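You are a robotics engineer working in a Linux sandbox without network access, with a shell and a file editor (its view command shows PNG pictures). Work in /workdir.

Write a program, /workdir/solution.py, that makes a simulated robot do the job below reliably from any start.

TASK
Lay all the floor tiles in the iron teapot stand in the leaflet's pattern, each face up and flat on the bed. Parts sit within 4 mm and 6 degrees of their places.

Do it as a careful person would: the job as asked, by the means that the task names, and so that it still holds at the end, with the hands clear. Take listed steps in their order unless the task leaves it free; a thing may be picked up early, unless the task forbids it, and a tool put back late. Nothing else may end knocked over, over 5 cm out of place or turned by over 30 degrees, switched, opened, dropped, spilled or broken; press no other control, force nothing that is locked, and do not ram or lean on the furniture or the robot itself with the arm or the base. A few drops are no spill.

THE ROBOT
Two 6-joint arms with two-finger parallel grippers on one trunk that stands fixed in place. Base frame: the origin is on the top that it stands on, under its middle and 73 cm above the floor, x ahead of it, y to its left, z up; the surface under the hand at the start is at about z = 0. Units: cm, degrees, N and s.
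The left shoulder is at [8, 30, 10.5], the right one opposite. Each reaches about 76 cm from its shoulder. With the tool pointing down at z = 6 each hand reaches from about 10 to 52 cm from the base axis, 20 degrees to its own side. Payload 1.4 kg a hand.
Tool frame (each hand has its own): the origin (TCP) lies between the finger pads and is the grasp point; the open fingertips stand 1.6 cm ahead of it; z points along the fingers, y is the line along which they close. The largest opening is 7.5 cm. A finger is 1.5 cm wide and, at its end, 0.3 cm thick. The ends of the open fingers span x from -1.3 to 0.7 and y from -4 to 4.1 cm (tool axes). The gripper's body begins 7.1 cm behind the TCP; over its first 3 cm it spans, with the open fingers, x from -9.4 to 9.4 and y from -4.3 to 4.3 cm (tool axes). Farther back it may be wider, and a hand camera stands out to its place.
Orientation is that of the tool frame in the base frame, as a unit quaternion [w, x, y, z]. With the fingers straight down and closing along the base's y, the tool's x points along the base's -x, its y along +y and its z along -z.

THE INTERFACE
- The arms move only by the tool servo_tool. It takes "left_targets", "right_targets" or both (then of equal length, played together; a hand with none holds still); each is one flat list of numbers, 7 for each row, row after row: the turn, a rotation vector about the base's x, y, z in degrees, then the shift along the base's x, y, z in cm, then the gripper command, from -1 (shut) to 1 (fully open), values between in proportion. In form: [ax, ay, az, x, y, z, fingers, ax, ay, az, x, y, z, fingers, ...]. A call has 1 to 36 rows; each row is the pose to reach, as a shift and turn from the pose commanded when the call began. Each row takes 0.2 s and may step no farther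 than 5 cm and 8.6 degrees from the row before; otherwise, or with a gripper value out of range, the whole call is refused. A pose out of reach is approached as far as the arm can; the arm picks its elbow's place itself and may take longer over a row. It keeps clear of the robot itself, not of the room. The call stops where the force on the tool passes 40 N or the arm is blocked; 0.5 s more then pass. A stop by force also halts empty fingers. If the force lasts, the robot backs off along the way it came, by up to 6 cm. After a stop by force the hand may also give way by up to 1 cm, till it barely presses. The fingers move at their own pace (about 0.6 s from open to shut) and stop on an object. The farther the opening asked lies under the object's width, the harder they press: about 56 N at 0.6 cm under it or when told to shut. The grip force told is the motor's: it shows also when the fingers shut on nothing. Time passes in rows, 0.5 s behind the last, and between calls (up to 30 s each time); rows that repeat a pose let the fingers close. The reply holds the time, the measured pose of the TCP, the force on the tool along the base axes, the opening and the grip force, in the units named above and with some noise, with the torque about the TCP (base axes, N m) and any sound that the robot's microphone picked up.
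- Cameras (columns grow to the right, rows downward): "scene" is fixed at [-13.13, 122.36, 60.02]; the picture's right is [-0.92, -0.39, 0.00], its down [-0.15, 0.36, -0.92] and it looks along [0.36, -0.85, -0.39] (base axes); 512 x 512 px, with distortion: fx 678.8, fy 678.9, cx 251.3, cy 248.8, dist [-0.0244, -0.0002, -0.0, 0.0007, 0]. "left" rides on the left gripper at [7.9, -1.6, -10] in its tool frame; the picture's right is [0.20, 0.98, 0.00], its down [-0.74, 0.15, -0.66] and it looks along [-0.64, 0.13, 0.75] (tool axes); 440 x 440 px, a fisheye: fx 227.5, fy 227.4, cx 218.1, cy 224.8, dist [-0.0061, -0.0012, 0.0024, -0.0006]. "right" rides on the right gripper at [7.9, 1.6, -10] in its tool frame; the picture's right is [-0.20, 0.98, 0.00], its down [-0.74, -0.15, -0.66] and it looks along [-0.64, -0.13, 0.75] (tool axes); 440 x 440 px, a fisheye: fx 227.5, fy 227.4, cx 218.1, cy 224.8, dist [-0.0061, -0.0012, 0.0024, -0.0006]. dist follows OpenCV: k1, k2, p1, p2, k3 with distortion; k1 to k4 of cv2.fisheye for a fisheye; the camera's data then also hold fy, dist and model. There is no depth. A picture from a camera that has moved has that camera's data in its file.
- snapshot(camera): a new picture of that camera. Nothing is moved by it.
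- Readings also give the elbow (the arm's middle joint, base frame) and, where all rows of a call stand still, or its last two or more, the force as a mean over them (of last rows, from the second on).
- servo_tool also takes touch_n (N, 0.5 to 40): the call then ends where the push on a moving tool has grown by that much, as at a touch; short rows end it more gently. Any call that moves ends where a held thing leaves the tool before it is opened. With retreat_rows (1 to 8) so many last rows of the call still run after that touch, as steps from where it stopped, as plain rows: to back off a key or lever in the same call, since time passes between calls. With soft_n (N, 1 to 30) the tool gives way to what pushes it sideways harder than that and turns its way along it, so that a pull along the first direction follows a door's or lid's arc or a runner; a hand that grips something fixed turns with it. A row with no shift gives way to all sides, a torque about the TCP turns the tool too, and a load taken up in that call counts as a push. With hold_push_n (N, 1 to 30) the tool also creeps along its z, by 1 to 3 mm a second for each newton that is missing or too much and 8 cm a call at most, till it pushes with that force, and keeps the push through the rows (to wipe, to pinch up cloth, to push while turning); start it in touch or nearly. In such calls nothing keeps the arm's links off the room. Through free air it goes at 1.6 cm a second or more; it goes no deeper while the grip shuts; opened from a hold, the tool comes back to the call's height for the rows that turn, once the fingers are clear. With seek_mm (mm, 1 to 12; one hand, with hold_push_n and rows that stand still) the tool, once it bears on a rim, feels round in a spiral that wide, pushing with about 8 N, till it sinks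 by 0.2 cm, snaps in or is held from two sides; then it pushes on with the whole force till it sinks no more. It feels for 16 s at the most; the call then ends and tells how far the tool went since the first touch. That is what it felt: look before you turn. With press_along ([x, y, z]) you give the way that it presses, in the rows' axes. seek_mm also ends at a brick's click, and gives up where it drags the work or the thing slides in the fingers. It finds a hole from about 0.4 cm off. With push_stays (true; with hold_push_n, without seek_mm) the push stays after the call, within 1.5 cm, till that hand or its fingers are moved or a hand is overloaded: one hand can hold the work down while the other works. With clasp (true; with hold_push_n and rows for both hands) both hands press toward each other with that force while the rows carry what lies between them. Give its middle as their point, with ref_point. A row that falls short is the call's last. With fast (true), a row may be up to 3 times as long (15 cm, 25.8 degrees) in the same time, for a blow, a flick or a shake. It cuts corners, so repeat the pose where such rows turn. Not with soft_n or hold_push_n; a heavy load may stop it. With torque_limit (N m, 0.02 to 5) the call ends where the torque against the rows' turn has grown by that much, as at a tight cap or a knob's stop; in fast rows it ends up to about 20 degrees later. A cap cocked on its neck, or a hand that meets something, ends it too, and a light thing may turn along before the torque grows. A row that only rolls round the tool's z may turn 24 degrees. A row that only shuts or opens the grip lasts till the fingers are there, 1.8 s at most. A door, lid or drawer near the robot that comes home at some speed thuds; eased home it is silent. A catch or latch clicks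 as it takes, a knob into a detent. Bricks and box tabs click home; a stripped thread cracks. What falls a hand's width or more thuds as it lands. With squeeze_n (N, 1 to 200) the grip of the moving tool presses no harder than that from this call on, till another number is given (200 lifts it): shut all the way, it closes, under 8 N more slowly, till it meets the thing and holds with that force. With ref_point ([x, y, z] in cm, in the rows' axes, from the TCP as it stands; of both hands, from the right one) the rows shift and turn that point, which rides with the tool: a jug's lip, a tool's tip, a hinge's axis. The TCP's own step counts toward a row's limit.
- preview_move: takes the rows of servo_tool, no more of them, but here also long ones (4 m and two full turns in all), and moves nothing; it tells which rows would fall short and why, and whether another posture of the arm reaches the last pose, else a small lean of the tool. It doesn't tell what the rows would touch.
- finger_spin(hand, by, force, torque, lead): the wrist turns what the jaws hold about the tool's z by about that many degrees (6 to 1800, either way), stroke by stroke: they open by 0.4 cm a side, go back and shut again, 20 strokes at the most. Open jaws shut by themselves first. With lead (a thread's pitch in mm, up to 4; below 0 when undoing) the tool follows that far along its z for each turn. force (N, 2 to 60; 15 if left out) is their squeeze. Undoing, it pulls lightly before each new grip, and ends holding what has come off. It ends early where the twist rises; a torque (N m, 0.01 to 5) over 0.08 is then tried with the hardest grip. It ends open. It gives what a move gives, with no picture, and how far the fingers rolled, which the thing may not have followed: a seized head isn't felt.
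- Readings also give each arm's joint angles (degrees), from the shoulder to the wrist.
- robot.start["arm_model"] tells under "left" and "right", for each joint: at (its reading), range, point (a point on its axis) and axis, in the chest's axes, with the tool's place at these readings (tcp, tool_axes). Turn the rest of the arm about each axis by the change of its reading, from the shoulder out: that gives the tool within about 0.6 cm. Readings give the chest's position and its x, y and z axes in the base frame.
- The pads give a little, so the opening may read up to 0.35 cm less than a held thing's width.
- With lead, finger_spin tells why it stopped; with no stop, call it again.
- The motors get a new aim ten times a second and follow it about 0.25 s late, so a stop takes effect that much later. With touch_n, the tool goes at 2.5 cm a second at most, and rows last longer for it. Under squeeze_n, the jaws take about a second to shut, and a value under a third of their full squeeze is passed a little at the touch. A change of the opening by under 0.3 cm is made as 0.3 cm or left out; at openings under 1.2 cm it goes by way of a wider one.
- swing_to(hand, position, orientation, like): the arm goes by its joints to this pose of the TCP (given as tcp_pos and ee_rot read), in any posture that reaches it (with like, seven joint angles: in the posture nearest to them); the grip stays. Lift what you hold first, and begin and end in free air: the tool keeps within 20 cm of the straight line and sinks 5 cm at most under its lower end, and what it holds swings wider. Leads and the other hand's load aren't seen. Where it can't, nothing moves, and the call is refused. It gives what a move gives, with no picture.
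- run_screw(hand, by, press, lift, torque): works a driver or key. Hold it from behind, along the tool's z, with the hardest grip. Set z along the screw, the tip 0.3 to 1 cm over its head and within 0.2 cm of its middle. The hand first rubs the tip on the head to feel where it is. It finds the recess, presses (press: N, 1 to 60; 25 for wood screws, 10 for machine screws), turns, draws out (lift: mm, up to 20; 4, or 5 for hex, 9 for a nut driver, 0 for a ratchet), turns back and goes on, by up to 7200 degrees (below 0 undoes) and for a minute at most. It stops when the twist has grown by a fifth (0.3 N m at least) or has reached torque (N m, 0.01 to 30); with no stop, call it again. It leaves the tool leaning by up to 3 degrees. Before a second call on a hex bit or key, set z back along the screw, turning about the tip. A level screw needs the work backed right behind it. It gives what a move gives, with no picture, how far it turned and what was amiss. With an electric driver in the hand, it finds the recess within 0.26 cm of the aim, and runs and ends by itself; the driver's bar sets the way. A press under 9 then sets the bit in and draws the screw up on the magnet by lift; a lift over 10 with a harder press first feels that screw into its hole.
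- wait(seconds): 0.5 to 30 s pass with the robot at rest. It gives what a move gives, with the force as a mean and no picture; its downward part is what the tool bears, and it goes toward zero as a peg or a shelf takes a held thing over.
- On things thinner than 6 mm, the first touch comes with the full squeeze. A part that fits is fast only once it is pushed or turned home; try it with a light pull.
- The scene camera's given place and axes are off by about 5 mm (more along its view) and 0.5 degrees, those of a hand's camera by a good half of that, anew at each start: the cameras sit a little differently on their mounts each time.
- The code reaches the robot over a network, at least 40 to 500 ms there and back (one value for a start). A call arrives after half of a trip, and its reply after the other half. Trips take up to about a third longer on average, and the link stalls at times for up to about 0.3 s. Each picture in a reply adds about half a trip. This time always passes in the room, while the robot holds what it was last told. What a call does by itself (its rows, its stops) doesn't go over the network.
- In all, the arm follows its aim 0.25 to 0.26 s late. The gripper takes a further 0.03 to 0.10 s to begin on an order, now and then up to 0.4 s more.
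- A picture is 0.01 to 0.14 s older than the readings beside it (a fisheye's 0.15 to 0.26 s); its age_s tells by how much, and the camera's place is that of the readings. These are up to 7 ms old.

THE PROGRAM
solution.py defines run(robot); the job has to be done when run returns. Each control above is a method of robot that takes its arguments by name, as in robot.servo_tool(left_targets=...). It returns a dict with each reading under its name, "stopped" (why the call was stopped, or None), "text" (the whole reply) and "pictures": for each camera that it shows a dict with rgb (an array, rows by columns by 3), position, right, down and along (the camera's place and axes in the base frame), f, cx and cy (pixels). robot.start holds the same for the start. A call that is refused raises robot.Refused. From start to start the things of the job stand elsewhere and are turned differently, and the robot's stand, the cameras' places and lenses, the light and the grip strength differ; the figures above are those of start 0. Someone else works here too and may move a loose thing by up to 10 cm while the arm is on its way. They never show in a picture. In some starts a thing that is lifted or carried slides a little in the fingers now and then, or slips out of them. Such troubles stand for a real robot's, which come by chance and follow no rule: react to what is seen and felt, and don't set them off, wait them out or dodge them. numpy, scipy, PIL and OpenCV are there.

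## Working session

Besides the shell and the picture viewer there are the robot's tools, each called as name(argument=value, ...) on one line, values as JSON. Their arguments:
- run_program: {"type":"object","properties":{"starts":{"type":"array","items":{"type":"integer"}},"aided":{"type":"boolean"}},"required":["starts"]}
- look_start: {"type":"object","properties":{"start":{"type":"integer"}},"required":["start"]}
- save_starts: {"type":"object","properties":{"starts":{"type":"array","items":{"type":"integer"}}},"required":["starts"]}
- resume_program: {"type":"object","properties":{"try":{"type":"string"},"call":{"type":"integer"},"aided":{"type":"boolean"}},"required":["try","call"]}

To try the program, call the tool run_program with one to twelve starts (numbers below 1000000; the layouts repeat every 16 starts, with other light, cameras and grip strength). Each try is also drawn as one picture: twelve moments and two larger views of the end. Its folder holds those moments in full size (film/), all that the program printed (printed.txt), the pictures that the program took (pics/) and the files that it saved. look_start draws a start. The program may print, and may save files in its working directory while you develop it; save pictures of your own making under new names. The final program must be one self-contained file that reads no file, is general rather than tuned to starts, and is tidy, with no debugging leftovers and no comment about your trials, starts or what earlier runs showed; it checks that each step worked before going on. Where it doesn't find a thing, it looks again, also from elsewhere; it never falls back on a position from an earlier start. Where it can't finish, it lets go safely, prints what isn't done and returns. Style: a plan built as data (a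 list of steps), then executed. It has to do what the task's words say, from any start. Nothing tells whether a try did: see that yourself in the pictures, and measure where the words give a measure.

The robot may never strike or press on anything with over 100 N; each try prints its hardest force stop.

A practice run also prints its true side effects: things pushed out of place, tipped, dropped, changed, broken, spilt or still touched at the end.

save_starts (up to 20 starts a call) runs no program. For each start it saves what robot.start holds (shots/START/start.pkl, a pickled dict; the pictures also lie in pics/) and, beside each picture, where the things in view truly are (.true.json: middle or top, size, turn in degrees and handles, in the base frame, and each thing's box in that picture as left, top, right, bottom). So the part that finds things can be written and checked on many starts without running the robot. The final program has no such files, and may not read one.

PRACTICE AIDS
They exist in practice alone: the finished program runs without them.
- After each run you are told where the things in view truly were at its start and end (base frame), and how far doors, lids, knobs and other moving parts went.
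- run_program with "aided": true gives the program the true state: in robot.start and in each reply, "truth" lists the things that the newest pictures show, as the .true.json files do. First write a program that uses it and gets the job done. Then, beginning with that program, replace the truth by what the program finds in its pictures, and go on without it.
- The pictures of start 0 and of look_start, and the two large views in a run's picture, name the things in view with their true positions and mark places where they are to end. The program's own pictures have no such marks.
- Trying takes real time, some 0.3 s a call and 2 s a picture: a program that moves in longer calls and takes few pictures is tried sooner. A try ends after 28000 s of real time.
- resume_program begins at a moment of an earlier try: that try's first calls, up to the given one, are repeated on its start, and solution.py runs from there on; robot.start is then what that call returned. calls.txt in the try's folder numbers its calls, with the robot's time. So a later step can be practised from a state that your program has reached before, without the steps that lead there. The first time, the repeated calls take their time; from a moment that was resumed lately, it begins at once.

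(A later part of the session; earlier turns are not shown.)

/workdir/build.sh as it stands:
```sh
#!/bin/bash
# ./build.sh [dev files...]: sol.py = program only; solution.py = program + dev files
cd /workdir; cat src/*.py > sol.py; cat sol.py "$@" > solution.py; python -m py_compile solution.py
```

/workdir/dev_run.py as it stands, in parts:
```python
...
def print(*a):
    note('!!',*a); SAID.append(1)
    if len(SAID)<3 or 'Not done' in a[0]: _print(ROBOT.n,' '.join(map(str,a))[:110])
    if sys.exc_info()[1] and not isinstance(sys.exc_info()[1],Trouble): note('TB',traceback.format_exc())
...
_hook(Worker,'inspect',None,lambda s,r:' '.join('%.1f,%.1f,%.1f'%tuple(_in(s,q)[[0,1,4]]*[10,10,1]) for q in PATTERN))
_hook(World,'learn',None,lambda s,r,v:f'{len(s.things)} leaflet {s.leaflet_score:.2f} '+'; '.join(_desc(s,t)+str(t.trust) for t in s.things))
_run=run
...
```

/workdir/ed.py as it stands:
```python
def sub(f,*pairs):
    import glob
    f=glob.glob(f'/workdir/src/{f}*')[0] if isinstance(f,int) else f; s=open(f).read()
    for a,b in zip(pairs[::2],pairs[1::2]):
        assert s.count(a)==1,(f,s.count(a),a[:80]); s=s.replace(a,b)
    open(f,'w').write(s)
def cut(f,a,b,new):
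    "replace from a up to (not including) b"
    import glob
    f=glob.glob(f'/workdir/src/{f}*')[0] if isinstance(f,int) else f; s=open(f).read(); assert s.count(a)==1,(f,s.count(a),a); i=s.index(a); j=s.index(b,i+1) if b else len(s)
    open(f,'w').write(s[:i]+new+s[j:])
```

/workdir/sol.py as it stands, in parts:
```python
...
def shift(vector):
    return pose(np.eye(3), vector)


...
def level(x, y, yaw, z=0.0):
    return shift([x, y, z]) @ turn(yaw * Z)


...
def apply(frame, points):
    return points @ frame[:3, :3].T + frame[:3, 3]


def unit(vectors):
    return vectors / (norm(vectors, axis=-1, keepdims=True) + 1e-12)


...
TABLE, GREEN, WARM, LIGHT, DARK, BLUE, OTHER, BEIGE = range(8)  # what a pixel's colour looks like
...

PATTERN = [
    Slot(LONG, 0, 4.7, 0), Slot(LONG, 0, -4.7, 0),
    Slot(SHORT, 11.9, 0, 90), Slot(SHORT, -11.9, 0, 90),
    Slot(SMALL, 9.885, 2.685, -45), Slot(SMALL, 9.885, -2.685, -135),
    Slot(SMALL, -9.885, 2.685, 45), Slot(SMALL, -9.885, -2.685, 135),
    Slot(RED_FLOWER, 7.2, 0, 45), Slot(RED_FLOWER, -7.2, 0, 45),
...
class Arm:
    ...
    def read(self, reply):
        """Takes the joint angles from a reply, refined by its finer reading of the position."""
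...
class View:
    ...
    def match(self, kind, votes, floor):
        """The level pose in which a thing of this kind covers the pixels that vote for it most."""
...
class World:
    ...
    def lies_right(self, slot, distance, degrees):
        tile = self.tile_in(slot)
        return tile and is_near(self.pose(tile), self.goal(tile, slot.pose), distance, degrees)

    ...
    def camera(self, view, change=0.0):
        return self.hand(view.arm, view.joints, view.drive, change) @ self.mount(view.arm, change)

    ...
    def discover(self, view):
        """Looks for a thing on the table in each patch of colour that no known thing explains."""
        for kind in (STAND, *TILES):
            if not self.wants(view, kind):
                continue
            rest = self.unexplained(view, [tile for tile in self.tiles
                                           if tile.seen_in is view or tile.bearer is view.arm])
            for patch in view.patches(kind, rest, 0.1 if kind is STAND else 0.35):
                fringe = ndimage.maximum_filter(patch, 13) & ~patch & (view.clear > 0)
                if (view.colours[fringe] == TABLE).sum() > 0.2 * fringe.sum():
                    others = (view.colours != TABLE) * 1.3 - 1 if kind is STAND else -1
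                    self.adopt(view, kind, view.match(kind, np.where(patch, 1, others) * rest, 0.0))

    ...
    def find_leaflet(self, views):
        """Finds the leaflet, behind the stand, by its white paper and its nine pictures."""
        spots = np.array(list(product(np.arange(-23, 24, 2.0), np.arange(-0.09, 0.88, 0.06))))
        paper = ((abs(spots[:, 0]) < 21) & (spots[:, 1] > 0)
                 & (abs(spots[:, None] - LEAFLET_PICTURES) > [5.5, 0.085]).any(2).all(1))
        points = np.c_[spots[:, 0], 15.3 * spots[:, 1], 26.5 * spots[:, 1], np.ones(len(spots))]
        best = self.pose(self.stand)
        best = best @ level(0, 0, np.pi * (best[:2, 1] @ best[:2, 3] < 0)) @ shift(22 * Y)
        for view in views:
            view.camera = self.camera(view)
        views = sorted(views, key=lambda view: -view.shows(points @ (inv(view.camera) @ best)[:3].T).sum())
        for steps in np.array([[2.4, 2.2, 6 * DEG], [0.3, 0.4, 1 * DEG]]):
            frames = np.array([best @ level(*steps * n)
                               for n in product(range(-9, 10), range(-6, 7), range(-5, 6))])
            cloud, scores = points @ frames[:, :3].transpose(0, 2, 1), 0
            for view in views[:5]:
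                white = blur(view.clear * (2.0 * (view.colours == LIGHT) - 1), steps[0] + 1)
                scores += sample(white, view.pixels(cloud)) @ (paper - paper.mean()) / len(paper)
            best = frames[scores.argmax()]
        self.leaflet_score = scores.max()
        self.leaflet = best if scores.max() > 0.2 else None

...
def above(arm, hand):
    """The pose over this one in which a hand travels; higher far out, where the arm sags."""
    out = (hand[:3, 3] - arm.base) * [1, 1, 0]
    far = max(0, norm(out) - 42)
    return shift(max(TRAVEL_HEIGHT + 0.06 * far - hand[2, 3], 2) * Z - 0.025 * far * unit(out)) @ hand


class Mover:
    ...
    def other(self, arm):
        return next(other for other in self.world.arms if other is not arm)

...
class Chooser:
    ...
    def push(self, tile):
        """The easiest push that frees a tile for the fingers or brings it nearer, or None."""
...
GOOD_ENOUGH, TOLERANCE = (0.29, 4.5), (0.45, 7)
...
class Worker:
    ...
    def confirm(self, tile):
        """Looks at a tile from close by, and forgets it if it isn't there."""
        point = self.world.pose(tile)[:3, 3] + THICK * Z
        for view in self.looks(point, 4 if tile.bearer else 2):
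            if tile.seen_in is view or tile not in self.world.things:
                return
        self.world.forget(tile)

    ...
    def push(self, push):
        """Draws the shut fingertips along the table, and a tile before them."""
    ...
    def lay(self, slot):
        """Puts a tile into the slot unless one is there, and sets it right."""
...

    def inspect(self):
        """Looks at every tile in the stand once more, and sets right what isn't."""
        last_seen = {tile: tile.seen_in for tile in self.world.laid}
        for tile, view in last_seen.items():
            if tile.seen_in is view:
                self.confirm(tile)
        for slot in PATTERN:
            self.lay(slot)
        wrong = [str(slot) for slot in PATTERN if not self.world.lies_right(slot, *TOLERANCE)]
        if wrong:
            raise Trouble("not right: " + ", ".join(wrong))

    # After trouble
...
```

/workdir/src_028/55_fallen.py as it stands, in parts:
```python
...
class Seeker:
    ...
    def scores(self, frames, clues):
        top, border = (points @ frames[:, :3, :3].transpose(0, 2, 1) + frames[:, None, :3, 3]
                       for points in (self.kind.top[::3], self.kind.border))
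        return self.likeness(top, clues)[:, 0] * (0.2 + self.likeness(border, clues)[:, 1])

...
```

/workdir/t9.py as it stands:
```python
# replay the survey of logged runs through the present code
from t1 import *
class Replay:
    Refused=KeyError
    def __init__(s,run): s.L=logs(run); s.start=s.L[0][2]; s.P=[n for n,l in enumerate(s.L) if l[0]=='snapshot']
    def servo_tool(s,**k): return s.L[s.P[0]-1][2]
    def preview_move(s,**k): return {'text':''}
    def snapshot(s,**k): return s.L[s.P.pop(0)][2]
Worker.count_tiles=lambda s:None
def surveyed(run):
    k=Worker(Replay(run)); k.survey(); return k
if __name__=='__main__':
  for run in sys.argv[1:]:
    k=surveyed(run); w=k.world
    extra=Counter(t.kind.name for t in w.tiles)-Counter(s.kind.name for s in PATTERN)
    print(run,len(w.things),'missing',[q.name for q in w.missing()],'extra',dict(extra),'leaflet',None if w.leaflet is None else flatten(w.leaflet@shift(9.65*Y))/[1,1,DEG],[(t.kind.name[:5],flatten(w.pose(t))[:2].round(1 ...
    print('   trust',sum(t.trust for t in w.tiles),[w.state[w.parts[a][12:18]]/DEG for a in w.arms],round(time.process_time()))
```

```bash
cd /workdir && python3 - <<'E'
from ed import *
cut(80,'    def inspect(self):','        wrong = [','''    def inspect(self):
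        """Looks at every tile in the stand once more, and sets right what isn't."""
        for _ in range(3):
            last_seen = {tile: tile.seen_in for tile in self.world.laid}
            for tile, view in last_seen.items():
                if tile.seen_in is view:
                    self.confirm(tile)
            if all(self.world.lies_right(slot, *GOOD_ENOUGH) for slot in PATTERN):
                return
            for slot in PATTERN:
                self.lay(slot)
''')
sub(50,'        self.leaflet_score = scores.max()\n','')
sub('dev_run.py',"leaflet {s.leaflet_score:.2f} ","leaflet {s.leaflet is not None} ")
E
python3 tr.py 030/120 | cut -c1-900; cat src/10_geometry.py src/40_vision.py src/55_fallen.py
```

```text
030/120  [c small 31.9,-44.5] [c short 34.2,-22.4] [7 SR -1.1,-1.3 [0.04] [c small 37.6,-44.3] -> -0.0,-1.2 [-0.17]] [29 SR 1.8,1.8 [-0.03] [c red 34.2,-27.1] -> 0.2,1.0 [-0.07]] [53 SR 5.8,-1.1 [-0.28] [c large 36.2,-30.6] -> 0.6,1.0 [0.13]] [77 SR -2.9,0.1 [-0.24] [c large 36.5,-38.0] -> 0.2,-0.0 [-0.6]]
99   inspect -0.9,0.5,0.0 -0.1,-0.8,0.0 0.2,-0.7,0.0 -1.9,-0.2,-0.1 0.4,0.4,-0.1 0.3,-1.0,-0.1 -0.9,0.4,-1.5 -0.9,-1.2,0.0 -0.1,1.1,-0.0 0.6,0.8,-0.2 -0.1,0.1,0.0 -0.0,0.9,-0.3 -1.2,1.2,-0.3 0.2,-0.0,-0.6 -0.9,1.7,0.2 [c blue 34.4,-34.1] [120 SR 2.3,0.3 [0.31] [c blue 34.4,-34.4] -> -0.0,0.7 [0.17]] [c red 34.2,-27.3] [164 SR -2.8,0.2 [-0.2] [c red 34.2,-27.1] -> -0.1,0.7 [0.05]] [c small 31.4,-24.6] [209 SR -1.6,-0.4 [-0.03] [c small 31.4,-24.5] -> -0.9,-0.1 [-0.14]] [c large 36.3,-38.2] [250 SR -2.3,1.3 [-0.58] [c large 36.4,-37.9] -> 0.3,0.7 [-0.34]] [c small 37.6,-44.2] [293 SR 0.3,-0.4 [-0.54] [c small 37.6,-44.3] -> -1.1,-0.7 [-0.14]] [c long 29.7,-34.3] [334 SR 0.6,0.6 [0.03] [c long 29.7,-34.3] -> 0.8,0.6 [0.07]] [c short 34.7,-46.2]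 [376 SR -0.2,1.2 [-0.28] [c short 34.8,-46.1] -> 0.5,0.3 [-0.33]] [c small 31.9,-44.2] [c short 34.2,-22.4] [401 SR -1.5,1.3 [0.21] [c large 32.7,-3
422   inspect 0.0,0.8,0.2 -1.0,-0.2,-0.1 -0.3,-0.2,-0.0 0.8,0.4,-0.4 -1.3,0.5,-0.0 -0.3,-0.6,-0.1 0.9,1.1,-0.6 0.5,-0.3,-0.4 -1.1,1.0,-0.0 -0.3,2.0,-0.6 -0.8,0.7,-0.0 -0.7,1.2,-0.0 0.1,0.4,-0.3 -0.5,1.5,-0.4 -0.5,1.2,0.3
"""Lays the fifteen floor tiles in the iron teapot stand, in the leaflet's pattern and order.

The hands first look over the table. Every picture is matched with models of the tiles and the
stand, and one Kalman filter keeps both their places and the errors of the arms. Tiles out of
reach are fetched. Each tile is then pinched by its upper edge, measured in the fingers, lowered
into its place and checked there.

Lengths are in cm, angles in radians, poses are 4 x 4 matrices.
"""
from collections import Counter
from dataclasses import dataclass, field, replace
from functools import cache
from itertools import islice, product
from operator import itemgetter

import cv2
import numpy as np
from numpy.linalg import inv, norm, solve
from scipy import ndimage
from scipy.optimize import minimize
from scipy.spatial import ConvexHull
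from scipy.spatial.transform import Rotation

# ------------------------------------------------------------------------------------ geometry

DEG = np.pi / 180
X, Y, Z = np.eye(3)


def pose(rotation, position):
    result = np.eye(4)
    result[:3, :3], result[:3, 3] = rotation, position
    return result


def shift(vector):
    return pose(np.eye(3), vector)


def turn(vector):
    return pose(cv2.Rodrigues(np.array(vector, float))[0], 0)


def twist(six):
    """The pose made of a shift and a rotation vector."""
    return shift(six[:3]) @ turn(six[3:])


def untwist(frame):
    return np.concatenate([frame[:3, 3], Rotation.from_matrix(frame[:3, :3]).as_rotvec()])


def between(start, end, pace, swing):
    """Poses that lead from one pose to another, in even steps of at most this shift and turn."""
    step = untwist(inv(start) @ end)
    count = int(max(norm(step[:3]) / pace, norm(step[3:]) / swing)) + 1
    return [start @ twist(step * (n + 1) / count) for n in range(count)]


def level(x, y, yaw, z=0.0):
    return shift([x, y, z]) @ turn(yaw * Z)


def flatten(frame):
    """x, y and yaw of a pose that is about level."""
    yaw = np.arctan2(frame[1, 0] - frame[0, 1], frame[0, 0] + frame[1, 1])
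    return np.array([frame[0, 3], frame[1, 3], yaw])


def tilt_of(frame):
    return np.arccos(np.clip(frame[2, 2], -1, 1))


def apply(frame, points):
    return points @ frame[:3, :3].T + frame[:3, 3]


def unit(vectors):
    return vectors / (norm(vectors, axis=-1, keepdims=True) + 1e-12)


def wrap(angle, period=2 * np.pi):
    return (angle + period / 2) % period - period / 2


def bearing(vector):
    return np.arctan2(vector[1], vector[0])


def apart(a, b):
    """The distance between two poses as seen from above."""
    return norm(a[:2, 3] - b[:2, 3])


def is_near(a, b, distance, degrees):
    return apart(a, b) < distance and abs(flatten(inv(a) @ b)[2]) < degrees * DEG


def slope(function, size, step=1e-4):
    """The Jacobian of a function at zero."""
    base = function(np.zeros(size))
    return np.array([function(step * e) - base for e in np.eye(size)]).T / step


def rectangle(length, width):
    return np.array([[-1, -1], [1, -1], [1, 1], [-1, 1]]) * [length / 2, width / 2]


def triangle(base):
    return np.array([[-2, -1], [2, -1], [0, 1]]) * base / 4


def raised(outline, *heights):
    return np.vstack([np.c_[outline, np.full(len(outline), z)] for z in heights])


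def placed(outline, frame):
    """An outline as seen from above when it lies at the frame."""
    return apply(frame, raised(outline, 0))[:, :2]


def sides(outline):
    """The ends and the outward normal of each side of an outline."""
    for a, b in zip(outline, np.roll(outline, -1, 0)):
        yield a, b, np.cross(unit(np.r_[b - a, 0]), Z)


def faces(corners):
    """The planes that bound the convex solid with these corners."""
    return np.unique(ConvexHull(corners).equations.round(5), axis=0)


def outside(planes, points):
    """How far, at least, each point lies outside a convex solid."""
    return (points @ planes[:, :-1].T + planes[:, -1]).max(-1)


def gap(first, second):
    """How far, at least, two convex outlines are apart; below zero where they overlap."""
    def beyond(a, b):
        normals = unit(np.roll(a, -1, 0) - a) @ [[0, -1], [1, 0]]
        return ((b @ normals.T).min(0) - (a * normals).sum(1)).max()
    return max(beyond(first, second), beyond(second, first))


def hides(planes, eye, points, margin):
    """Which of the points a convex solid, grown by the margin, hides from the eye."""
    rate = (points - eye) @ planes[:, :3].T + 1e-9
    when = (margin - planes[:, :3] @ eye - planes[:, 3]) / rate
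    enters = np.where(rate < 0, when, 0).max(1, initial=0)
    return enters < np.where(rate > 0, when, 1).min(1, initial=0.997)



# ------------------------------------------------------------------------------------ pictures

PIXEL_NOISE = 0.35
LENS_CIRCLE, GRIPPER_ROW = 226, 300  # the part of a picture that shows the room
UPPER_ARM_SHELL = faces(raised(rectangle(7, 7.4), -4, UPPER_ARM))
FINGER_EDGES = Edges((cuts[a], cuts[b], Z, Z, 1.0)
                     for cuts in (finger_cuts(OPEN, side).reshape(-1, 3) for side in (1, -1))
                     for a, b in [(0, 2), (1, 5), (2, 6), (5, 9)])


def sample(image, pixels, method=cv2.INTER_NEAREST):
    grid = pixels.reshape(len(pixels), -1, 2).astype(np.float32)
    return cv2.remap(image, grid, None, method).reshape(pixels.shape[:-1] + image.shape[2:])


def blur(image, sigma):
    return cv2.GaussianBlur(image.astype(np.float32), (0, 0), sigma)


def paint(image, pixels, value, margin=0):
    """Fills the convex hull of the pixels."""
    hull = cv2.convexHull((pixels * 16).astype(np.int32))
    cv2.fillConvexPoly(image, hull, value, shift=4)
    if margin:
        cv2.polylines(image, [hull], True, value, 2 * margin, shift=4)
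    return image


class Lens:
    """A hand camera's fisheye."""

    def __init__(self, picture):
        self.focal = np.array([picture["f"], picture["fy"]])
        self.centre = np.array([picture["cx"], picture["cy"]])
        self.bend = np.polynomial.Polynomial([1, *picture["dist"]])
        offsets = np.indices(picture["rgb"].shape[1::-1]).T - self.centre
        angle = radius = norm(offsets / self.focal, axis=2, keepdims=True)
        for _ in range(4):
            angle = radius / self.bend(angle ** 2)
        self.rays = np.dstack([unit(offsets / self.focal) * np.sin(angle), np.cos(angle)])
        self.clear = (norm(offsets, axis=2) < LENS_CIRCLE).astype(np.uint8)
        self.clear[GRIPPER_ROW:] = self.clear[:4] = self.clear[:, :4] = self.clear[:, -4:] = 0

    def project(self, points):
        angle = np.arctan2(norm(points[..., :2], axis=-1, keepdims=True), points[..., 2:])
        radius = angle * self.bend(np.minimum(angle ** 2, 2))
        return unit(points[..., :2]) * radius * self.focal + self.centre


@dataclass
class Sighting:
    """A thing's pose before the camera, and how the misfit of its edges grows away from it."""
    pose: np.ndarray
    curvature: np.ndarray
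    pull: np.ndarray
    support: float
    doubt: float


class View:
    """A picture from a hand, with the arm's readings at that moment."""

    def __init__(self, arm, lens, rgb):
        self.arm, self.joints, self.drive, self.opening = arm, arm.joints, arm.drive(), arm.opening
        self.lens, self.rgb = lens, rgb.astype(np.float32)
        self.grain = np.median(norm(np.diff(self.rgb, axis=1), axis=2)[lens.clear[:, 1:] > 0])
        self.camera = self.clear = self.tone = self.colours = None

    def place(self, camera, mount, leaflet):
        """Sets the camera's pose, masks the arm and the leaflet, and sorts the pixels by colour."""
        self.camera, self.clear = camera, self.lens.clear.copy()
        for side, cut in product((1, -1), range(3)):
            corners = finger_cuts(self.opening, side)[cut:cut + 2].reshape(-1, 3)
            paint(self.clear, self.lens.project(apply(inv(mount), corners)), 0, 4)
        shoulder, *_, hand = self.arm.links(self.joints)
        self.mask(UPPER_ARM_SHELL, inv(shoulder) @ hand @ mount, 30)
        if leaflet is not None:
            self.mask(faces(LEAFLET), inv(leaflet) @ camera, 100)
        red, green, blue = np.moveaxis(np.log(blur(self.rgb, 0.8) + 8), 2, 0)
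        tone = np.dstack([(red + green + blue) / 3, red - blue, green - (red + blue) / 2])
        self.tone = tone - self.table_tone(tone)
        bright, warm, green = np.moveaxis(self.tone, 2, 0)
        blue = cv2.morphologyEx(self.clear * (warm < -0.16), cv2.MORPH_CLOSE, np.ones((9, 9)))
        self.colours = np.select(
            [ndimage.binary_fill_holes(blue), warm > 0.24, (green > 0.06) & (bright < 0.15),
             bright > 0.11, bright < -0.42, abs(warm) < 0.12],
            [BLUE, WARM, GREEN, LIGHT, DARK, TABLE], OTHER).astype(np.uint8)

    def mask(self, solid, eye, depth):
        ahead = apply(eye, depth * self.lens.rays.reshape(-1, 3))
        self.clear[hides(solid, eye[:3, 3], ahead, 0).reshape(self.clear.shape)] = 0

    def table_tone(self, tone):
        """The tone that the bare table has, or would have, at each pixel."""
        coarse, rays = blur(tone, 1.5)[::4, ::4], self.lens.rays[::4, ::4]
        down = np.maximum(-rays @ self.camera[2, :3], 0.01)
        rough = cv2.morphologyEx(coarse, cv2.MORPH_GRADIENT, np.ones((3, 3))).max(2)
        grey = (self.clear[::4, ::4] > 0) & (abs(coarse[..., 1:]) < [0.45, 0.075]).all(2)
        calm = grey & (rough < 0.07) & (self.camera[2, 3] / down < 80) & (coarse[..., 0] > 4.2)
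        areas = (4 / self.lens.focal[0] * self.camera[2, 3]) ** 2 / down ** 3
        patches, count = ndimage.label(calm)
        wide = [patches == n for n in range(1, count + 1) if areas[patches == n].sum() > 50]
        tones = np.array([np.median(coarse[patch], axis=0) for patch in wide]).reshape(-1, 3)
        merits = [np.log(patch.sum()) - 30 * abs(green) - 4 * abs(warm)
                  for patch, (_, warm, green) in zip(wide, tones)]
        if not wide:
            return np.median(coarse[grey], axis=0)
        main = tones[np.argmax(merits)]
        bare = np.any(np.array(wide)[(abs(tones - main) < [0.3, 0.1, 0.04]).all(1)], axis=0)
        sums = np.dstack([coarse - main, np.ones(bare.shape)]) * bare[..., None]
        sums = blur(sums, 3) + 0.03 * blur(sums, 15)
        return main + cv2.resize(sums[..., :3] / (sums[..., 3:] + 1e-6), tone.shape[1::-1])

    def coloured(self, kind):
        """The pixels that have a kind's colour. The tiles' backs look like cream in the shade."""
        tone = blur(self.tone, 1)
        beige = (abs(tone - BACK_TONE) < [0.5, 0.065, 0.04]).all(2) & (tone @ [-0.15, 1, 0] > 0.17)
        dull = kind.colour == BEIGE or (kind.colour == LIGHT and kind.height > THICK)
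        return np.uint8(np.where(beige, dull, self.colours == kind.colour))

    def pixels(self, points):
        return self.lens.project(apply(inv(self.camera), points))

    def shows(self, points, blockers=()):
        """Which of the points, given before the camera, are in sight."""
        seen = sample(self.clear, self.lens.project(points)) > 0
        for frame, solid, margin in blockers:
            seen &= ~hides(solid, inv(frame)[:3, 3], apply(inv(frame), points), margin)
        return seen

    def trace(self, edges, frame, blockers):
        """The edge points in sight: index, pixel, outward normal and its rate with the pose."""
        eye = unit(inv(frame)[:3, 3] - edges.points)
        facing = np.maximum((eye * edges.first).sum(1), (eye * edges.second).sum(1)) > 0.03
        index = np.flatnonzero(facing & self.shows(apply(frame, edges.points), blockers))
        points = edges.points[index]
        pixels = self.lens.project(apply(frame, points))
        ahead = self.lens.project(apply(frame, points + 0.01 * edges.along[index]))
        normals = unit(ahead - pixels) @ [[0, 1], [-1, 0]]
        rates = slope(lambda six: (self.lens.project(apply(frame @ twist(six), points))
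                                   * normals).sum(1), 6)
        return index, pixels, normals, rates

    def contrast(self, pixels, normals, reach, own):
        """The change of colour across each edge point, and whether the thing's own colour ends there."""
        steps = np.arange(-reach - 1.5, reach + 0.6, 0.5)
        across = pixels[:, None] + steps[:, None] * normals[:, None]
        aside = normals[:, None] @ [[0, 1], [-1, 0]]
        colours = sum(sample(self.rgb, across + n * aside, cv2.INTER_CUBIC) for n in (-1, 0, 1)) / 3
        change = norm(colours[:, 4:] - colours[:, 2:-2], axis=2)
        away = np.nan_to_num(norm(colours - own[:, None], axis=2))
        ends = np.where(away[:, 4:] < away[:, 2:-2], 0.1, 1) / (1 + (away[:, :-4] / (12 + 0.1 * change)) ** 2)
        return steps[3:-1], change, np.maximum(ends, 0.1)

    def doubt(self, edges, frame, spread):
        """By how many pixels the edges may well be off."""
        rates = self.trace(edges, frame, ())[3]
        return np.sqrt(((rates @ spread) * rates).sum(1).max(initial=0))

    def narrowed(self, edges, frame, spread):
        """What is left of a pose's spread once its edges are known to within a pixel or two."""
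        rates = self.trace(edges, frame, ())[3]
        return inv(inv(spread) + rates.T @ rates / (2 * len(rates) + 1))

    def search(self, edges, frame, spread, doubt, blockers, own):
        """Finds the edges from afar, by drawing poses from an ever narrower cloud."""
        index, pixels, normals, rates = self.trace(edges, frame, blockers)
        if doubt < 1 or len(index) < 10:
            return np.zeros(6)
        steps, change, ends = self.contrast(pixels, normals, int(3 * doubt + 2), own(frame, index))
        sharp = change - ndimage.grey_opening(change, size=(1, 11))
        merit = sharp / (sharp + 7) * (ends if doubt < 4 else 1)
        random, mean, cloud = np.random.default_rng(0), np.zeros(6), spread
        for width in np.geomspace(doubt + 1, 1, 11):
            smooth = ndimage.gaussian_filter1d(merit, width, axis=1)
            tries = random.multivariate_normal(mean, cloud, 800, method="cholesky")
            bins = np.clip(np.rint(2 * (tries @ rates.T - steps[0])).astype(int), 0, len(steps) - 1)
            scores = (smooth[np.arange(len(index)), bins].sum(1)
                      - 0.2 * ((tries @ inv(spread)) * tries).sum(1))
            best = tries[np.argsort(-scores)[:50]]
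            mean, cloud = best.mean(0), (best - mean).T @ (best - mean) / 42
        return mean

    def fit(self, edges, start, spread, blockers=(), inset=None, faintest=1):
        """Fits a thing's edges to the picture. Its own colour shows at the inset points."""
        def own(frame, index):
            if inset is None:
                return np.full((len(index), 3), np.nan)
            colours = sample(self.rgb, self.lens.project(apply(frame, inset[index])))
            return np.where(edges.weight[index, None] == 1, colours, np.nan)

        doubt = self.doubt(edges, start, spread)
        if doubt > 40:
            return None
        moved = self.search(edges, start, spread, doubt, blockers, own)
        moved += self.search(edges, start @ twist(moved), spread / 9, doubt / 3, blockers, own)
        for width in (2.0, 1.4, 1.2):
            frame = start @ twist(moved)
            index, pixels, normals, rates = self.trace(edges, frame, blockers)
            if len(index) < 10:
                return None
            offsets, strength, ends = nearest_peaks(*self.contrast(pixels, normals, 4, own(frame, index)), width)
            line = edges.line[index]
            crowd = np.bincount(line, minlength=1)[line]
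            worth = edges.weight[index] * ends * strength / (strength + 10) * np.minimum(3 / crowd, 0.5)
            step = np.zeros(6)
            for _ in range(6):
                misfit = offsets - rates @ step
                weighted = rates.T * worth / (PIXEL_NOISE * (1 + (misfit / (0.6 * width)) ** 2)) ** 2
                step = solve(weighted @ rates + inv(spread), weighted @ offsets - solve(spread, moved))
            moved = moved + step
        columns = edges.column[index]
        found = columns[(abs(misfit) < 1) & (strength > 1.5 * self.grain + faintest)]
        support = np.average(np.isin(columns, found),
                             weights=np.minimum(crowd ** -0.5, 0.35) / np.bincount(columns)[columns])
        return Sighting(frame, weighted @ rates, weighted @ offsets, support, doubt)

    def patches(self, kind, part, least):
        """The patches in a part of the picture that have a kind's colour and roughly its size."""
        down = np.maximum(-self.lens.rays @ self.camera[2, :3], 0.01)
        areas = ((self.camera[2, 3] - THICK) / self.lens.focal[0]) ** 2 / down ** 3
        near = (self.camera[2, 3] / down < 85) & (down > 0.33)
        labels, count = ndimage.label(ndimage.binary_opening((self.colours == kind.colour) & near & (part > 0)))
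        sizes = ndimage.sum(areas, labels, np.arange(count) + 1) / ConvexHull(kind.outline).volume
        return [labels == n + 1 for n in np.flatnonzero((least < sizes) & (sizes < 5))]

    def match(self, kind, votes, floor):
        """The level pose in which a thing of this kind covers the pixels that vote for it most."""
        eye, height = self.camera[:3, 3], floor + kind.height
        rays = self.lens.rays[votes == 1] @ self.camera[:3, :3].T
        middle = eye[:2] + np.median(rays[:, :2] / rays[:, 2:], axis=0) * (height - eye[2])
        cell = kind.radius / 24
        grid = middle + cell * np.mgrid[-64:65, -64:65].T
        votes = sample(np.float32(votes),
                       self.pixels(np.dstack([grid, np.full((129, 129), height)])), cv2.INTER_LINEAR)
        foot = (eye[:2] - middle) * kind.height / (eye[2] - floor) / cell
        found = []
        for yaw in np.linspace(0, kind.period, 36, endpoint=False):
            face, whole = np.zeros((2, 89, 89), np.float32)
            for outline in (kind.outline, HANDLES) if kind is STAND else (kind.outline,):
                top = outline @ level(0, 0, yaw)[:2, :2].T / cell + 44
                paint(face, top, 1)
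                paint(whole, np.vstack([top, top + foot]), 1)
            scores = (cv2.matchTemplate(votes.clip(0), whole + 0.3 * face, cv2.TM_CCORR)
                      + cv2.matchTemplate(votes.clip(None, 0), face + 0.3 * whole, cv2.TM_CCORR))
            _, score, _, (column, row) = cv2.minMaxLoc(scores)
            found.append((score, *grid[row + 44, column + 44], yaw))
        return level(*max(found)[1:], floor)


def nearest_peaks(steps, change, favour, width):
    """For each row, the place, height and favour of a strong peak near its middle."""
    inner, rows = change[:, 1:-1], np.arange(len(change))
    peaks = (inner >= change[:, :-2]) & (inner > change[:, 2:]) & (inner > 3)
    merit = change / (change + 10) * favour * np.exp(-0.5 * (steps / width) ** 2)
    best = (peaks * merit[:, 1:-1]).argmax(1)
    before, peak, after = (change[rows, best + n] * peaks[rows, best] for n in range(3))
    place = steps[best + 1] + 0.25 * (after - before) / (2 * peak - before - after + 1e-6)
    return place, peak, favour[rows, best + 1]


# ------------------------------------------------------------------------------------ fallen tiles

VIEW_SPREAD = np.diag(doubts(0.04, 0.04, 0.2, 0.2) ** 2)
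LEAST_MERIT = 0.72


class Seeker:
    """Makes out a tile that may lie at any height and slant, in pictures from several sides."""

    def __init__(self, world, tile, views):
        self.world, self.tile, self.kind, self.views = world, tile, tile.kind, views
        alike = [other for other in world.tiles if other is not tile and self.kind.colour in (BEIGE, other.kind.colour)]
        self.clues = []  # for each picture: where it has the tile's colour, edges and a clear view
        for view in views:
            change = norm(np.dstack(np.gradient(blur(view.rgb, 0.8), axis=(0, 1))), axis=2)
            colour = view.coloured(self.kind) * (0.6 + 0.4 * world.unexplained(view, alike))
            self.clues.append(np.float32(np.dstack([colour, change / (change + 8), view.clear]) * view.clear[..., None]))

    def likeness(self, points, clues):
        """How well the points fall on the tile's colour and on edges, in the pictures that show them."""
        sums = sum(sample(clue, view.pixels(points), cv2.INTER_LINEAR) for view, clue in zip(self.views, clues))
        return sums[..., :2].mean(-2) / (sums[..., 2:].mean(-2) + 0.5)

    def scores(self, frames, clues):
        top, border = (points @ frames[:, :3, :3].transpose(0, 2, 1) + frames[:, None, :3, 3]
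                       for points in (self.kind.top[::3], self.kind.border))
        return self.likeness(top, clues)[:, 0] * (0.2 + self.likeness(border, clues)[:, 1])

    def guesses(self, point):
        """Poses round a point that suit the pictures: drawn at random, then bettered step by step."""
        kind, random = self.kind, np.random.default_rng(0)
        spots = random.uniform([-11, -11, 0], [11, 11, BED + THICK], (30000, 3)) + point * [1, 1, 0]
        odds = self.likeness(spots[:, None] + kind.height * Z, self.clues)[:, 0] ** 6 + 1e-9
        frames = np.array([level(x, y, random.uniform(0, kind.period), z)
                           for x, y, z in random.choice(spots, 3000, p=odds / odds.sum(dtype=float))])
        play = np.r_[1, 1, 1, np.minimum(1 / np.ptp(kind.outline, axis=0)[::-1], 0.36 / kind.height), 1 / kind.radius]
        for step, count in zip(np.geomspace(0.6, 0.1, 8), np.geomspace(60, 8, 8).astype(int)):
            clues = [blur(clue, 5 * step) for clue in self.clues]
            frames = frames[np.argsort(-self.scores(frames, clues))[:count]]
            changes = np.array([np.eye(4), *map(twist, random.normal(0, step * play, (1500 // count, 6)))])
            frames = np.array([frame @ changes[self.scores(frame @ changes, clues).argmax()] for frame in frames])
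        return [(frame, np.diag((0.2 * play) ** 2)) for frame in frames]

    def refine(self, frame, spread):
        """Fits the tile to one picture after the other: its mean support, pose and spread."""
        world, kind, supports = self.world, self.kind, []
        for view, clue in zip(self.views, self.clues):
            blockers = world.blockers(view, self.tile, frame)
            if view.shows(apply(inv(view.camera) @ frame, kind.top)).mean() < 0.4:
                continue
            seen = view.fit(kind.edges, inv(view.camera) @ frame, spread + VIEW_SPREAD, blockers, kind.inset)
            if seen:
                top = apply(seen.pose, kind.top)
                right = view.shows(top, blockers) & (sample(clue, view.lens.project(top))[:, 0] > 0)
                supports.append(seen.support * min(1, 1.25 * right.sum() / (view.shows(top).sum() + 1)))
                if supports[-1] > 0.5:
                    frame, spread = view.camera @ seen.pose, inv(inv(spread) + 0.1 * seen.curvature)
            else:
                supports.append(0)
        return sum(supports) / max(len(supports), len(self.views) / 2), frame, spread

    def levelled(self, frame):
        """The pose in which the tile would rest level there, on the table or on the bed."""
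        inside = outside(faces(placed(STAND_INSIDE, self.world.pose(self.world.stand))), frame[:2, 3]) < 0
        return level(*flatten(frame @ shift(self.kind.height * Z)), BED * inside)

    def rests(self, frame):
        return self.kind.lies_flat(frame, self.levelled(frame)[2, 3])

    def merit(self, support, frame):
        """What speaks for a pose: more where it is level, nothing where it is sunk in something."""
        corners = apply(frame, self.kind.corners)
        core = np.vstack([(corners + corners.mean(0)) / 2, corners.mean(0)])
        taken = any(outside(other.kind.solid @ inv(self.world.pose(other)), core).min() < -0.15
                    for other in self.world.tiles if other is not self.tile)
        return 0 if taken or core[:, 2].min() < -0.15 else support + 0.06 * self.rests(frame)

    def best_pose(self, point, *expected):
        """The merit and the pose that the pictures bear out best."""
        def ranked(guesses):
            fits = [self.refine(*self.refine(*guess)[1:]) for guess in guesses]
            return sorted(((self.merit(support, frame), frame) for support, frame, _ in fits), key=itemgetter(0))
        fits = ranked(self.guesses(point))
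        expected += tuple(self.levelled(frame) for _, frame in fits[-3:])
        return max(fits + ranked((frame, np.diag((2 * SET_DOWN) ** 2)) for frame in expected), key=itemgetter(0))

    def unlike_back(self, frame, side):
        """How far the warmth of one face of a tile on its edge is from that of a tile's back."""
        kind, warmths, weights = self.kind, [(self.kind.tone[1] + BACK_TONE[1]) / 2], [0.002]
        spots = np.vstack([kind.top * [0.8, 0, up] for up in (0.35, 0.55, 0.75)]) + side * THICK / 2 * Y
        for view in self.views:
            seen = inv(view.camera) @ frame
            shown = view.shows(apply(seen, spots), self.world.blockers(view, self.tile, frame))
            warmths += [*sample(view.tone, view.lens.project(apply(seen, spots)))[:, 1]]
            weights += [*shown * max(0, -side * seen[:3, 1] @ unit(seen[:3, 3])) ** 2 / len(spots)]
        return abs(np.average(warmths, weights=weights) - BACK_TONE[1])

    def enter(self, frame):
        """Adds the tile to what is known: as laid if it has fallen into a free place."""
        world, tile, flat = self.world, self.tile, self.levelled(frame)
        world.put(tile, frame, ASKEW)
        if self.rests(frame):
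            in_place = any(is_near(flat, world.goal(tile, slot.pose), 1.5, 60 / self.kind.radius)
                           for slot in PATTERN if slot.kind is self.kind and not world.tile_in(slot))
            world.put(tile, flat, SET_DOWN, world.stand if in_place else None)
        if self.kind.height > THICK:
            tile.back = min((1, -1), key=lambda side: self.unlike_back(frame, side))
        tile.trust, tile.nearest = 3, CLOSE_UP
        world.things.append(tile)

    def check_flat(self):
        """Makes sure that a laid tile doesn't ride on the rim or on a neighbour."""
        expected = self.world.pose(self.tile)
        merit, frame = self.best_pose(expected[:3, 3], expected)
        if merit > LEAST_MERIT and apply(frame, self.kind.corners)[:, 2].max() > BED + THICK + 0.4:
            self.world.put(self.tile, frame, ASKEW)
            raise Trouble(f"a {self.kind.name} doesn't lie flat")


def seek(world, kind, views, point):
    """Looks for a missing tile round a point, whichever way up it lies."""
    seekers = [Seeker(world, world.new_thing(way), views) for way in (kind, *kind.overturned())]
    merit, frame, seeker = max(((*seeker.best_pose(point), seeker) for seeker in seekers), key=itemgetter(0))
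    if merit > LEAST_MERIT:
        seeker.enter(frame)
```

```bash
cd /workdir && python3 - <<'E'
from ed import *
sub(40,'def match(self, kind, votes, floor):','def match(self, kind, votes):',
 '"""The level pose in which a thing of this kind covers the pixels that vote for it most."""','"""The pose on the table in which a thing of this kind covers the pixels that vote for it most."""',
 'eye, height = self.camera[:3, 3], floor + kind.height','eye, height = self.camera[:3, 3], kind.height',
 '* kind.height / (eye[2] - floor) / cell','* height / eye[2] / cell','return level(*max(found)[1:], floor)','return level(*max(found)[1:])')
sub(50,'* rest, 0.0))','* rest))')
sub(10,'''into its place and checked there.
''','''into its place and checked there. After any trouble the hands are freed, whatever has been moved
or has fallen is found and picked up again, and the step is repeated.
''')
sub(20,'PATTERN = [\n',"# The pattern as the leaflet shows it, in the order of its steps and in the stand's frame.\nPATTERN = [\n")
E
./build.sh; python3 - <<'E'
import ast,re,collections
s=open('/workdir/sol.py').read(); t=ast.parse(s)
c=collections.Counter(re.findall(r'[A-Za-z_]\w*',re.sub(r'""".*?"""|#[^\n]*','',s,flags=re.S)))
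for n in ast.walk(t):
    names=[n.name] if isinstance(n,(ast.FunctionDef,ast.ClassDef)) else [n.id] if isinstance(n,ast.Name) and isinstance(n.ctx,ast.Store) else [n.attr] if isinstance(n,ast.Attribute) and isinstance(n.ctx,ast.Store) else [a.asname or a.name for a in n.names] if isinstance(n,(ast.Import,ast.ImportFrom)) else []
    for x in names:
        if c[x]<2: print('unused',x)
for f in ast.walk(t):
    if isinstance(f,ast.FunctionDef):
        loads={n.id for n in ast.walk(f) if isinstance(n,ast.Name) and isinstance(n.ctx,ast.Load)}
        st={n.id for n in ast.walk(f) if isinstance(n,ast.Name) and isinstance(n.ctx,ast.Store)}|{a.arg for a in f.args.args}
        for x in st-loads-{'_'}: print('local',f.name,x)
for i,l in enumerate(s.split('\n'),1):
    if len(l)>116: print(i,len(l),l)
print(re.findall(r'\n\n\n\n.*',s), [m for m in re.findall(r'[^\n]\n\n# ----.*',s)])
E
```

```text
unused run
unused __str__
local follow self
local find_aim self
local glide self
local trail self
local by_shoulder self
1201 120         alike = [other for other in world.tiles if other is not tile and self.kind.colour in (BEIGE, other.kind.colour)]
1206 121             self.clues.append(np.float32(np.dstack([colour, change / (change + 8), view.clear]) * view.clear[..., None]))
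1225 118         play = np.r_[1, 1, 1, np.minimum(1 / np.ptp(kind.outline, axis=0)[::-1], 0.36 / kind.height), 1 / kind.radius]
1816 118                 way = (above(push.arm, push.start), *(shift(part * push.stroke) @ push.start for part in (0, 0.5, 1)))
1828 121             middle, normal = apply(frame, np.r_[(a + b) / 2, tile.kind.height]), unit(frame[:3, :3] @ normal * [1, 1, 0])
['\n\n\n\n# ------------------------------------------------------------------------------------ the things', '\n\n\n\n# ------------------------------------------------------------------------------------ pictures', '\n\n\n\n# ------------------------------------------------------------------------------------ fallen tiles'] ['n\n\n# ------------------------------------------------------------------------------------ geometry', ')\n\n# ------------------------------------------------------------------------------------ the arms', ']\n\n# ------------------------------------------------------------------------------------ the world', ')\n\n# ------------------------------------------------------------------------------------ moving']
```

```bash
cd /workdir && python3 - <<'E'
from ed import *
import glob
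sub(55,'''        alike = [other for other in world.tiles if other is not tile and self.kind.colour in (BEIGE, other.kind.colour)]
''','''        alike = [other for other in world.tiles
                 if other is not tile and self.kind.colour in (BEIGE, other.kind.colour)]
''','''            self.clues.append(np.float32(np.dstack([colour, change / (change + 8), view.clear]) * view.clear[..., None]))
''','''            layers = np.dstack([colour, change / (change + 8), view.clear])
            self.clues.append(np.float32(layers * view.clear[..., None]))
''','''        play = np.r_[1, 1, 1, np.minimum(1 / np.ptp(kind.outline, axis=0)[::-1], 0.36 / kind.height), 1 / kind.radius]
''','''        slants = np.minimum(1 / np.ptp(kind.outline, axis=0)[::-1], 0.36 / kind.height)
        play = np.r_[1, 1, 1, slants, 1 / kind.radius]
''')
sub(70,'''                way = (above(push.arm, push.start), *(shift(part * push.stroke) @ push.start for part in (0, 0.5, 1)))
''','''                way = [shift(part * push.stroke) @ push.start for part in (0, 0.5, 1)]
                way.append(above(push.arm, push.start))
''','''            middle, normal = apply(frame, np.r_[(a + b) / 2, tile.kind.height]), unit(frame[:3, :3] @ normal * [1, 1, 0])
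''','''            middle = apply(frame, np.r_[(a + b) / 2, tile.kind.height])
            normal = unit(frame[:3, :3] @ normal * [1, 1, 0])
''')
fs=sorted(glob.glob('src/*.py'))
for f in fs:
    s=open(f).read().rstrip('\n')+('\n' if f==fs[-1] else '\n\n'); open(f,'w').write(s)
E
./build.sh; python3 t9.py 028_start120 2>&1 | tail -3 | cut -c1-300; rm -rf src_031; cp -r src src_031; ./build.sh dev_log.py dev_run.py; df -h /workdir | tail -1
```

```text
028_start120 16 missing [] extra {} leaflet [ 60.76 -28.63 -84.07] [('large', [52.9, -1.0], 2)]
   trust 83 [array([-2.15,  0.25,  0.02, -0.22, -1.71, -2.18]), array([ 1.4 , -0.28,  0.12, -4.64, -0.38, -0.11])] 161
/dev/vda        252G  6.1G   76G   8% /
```

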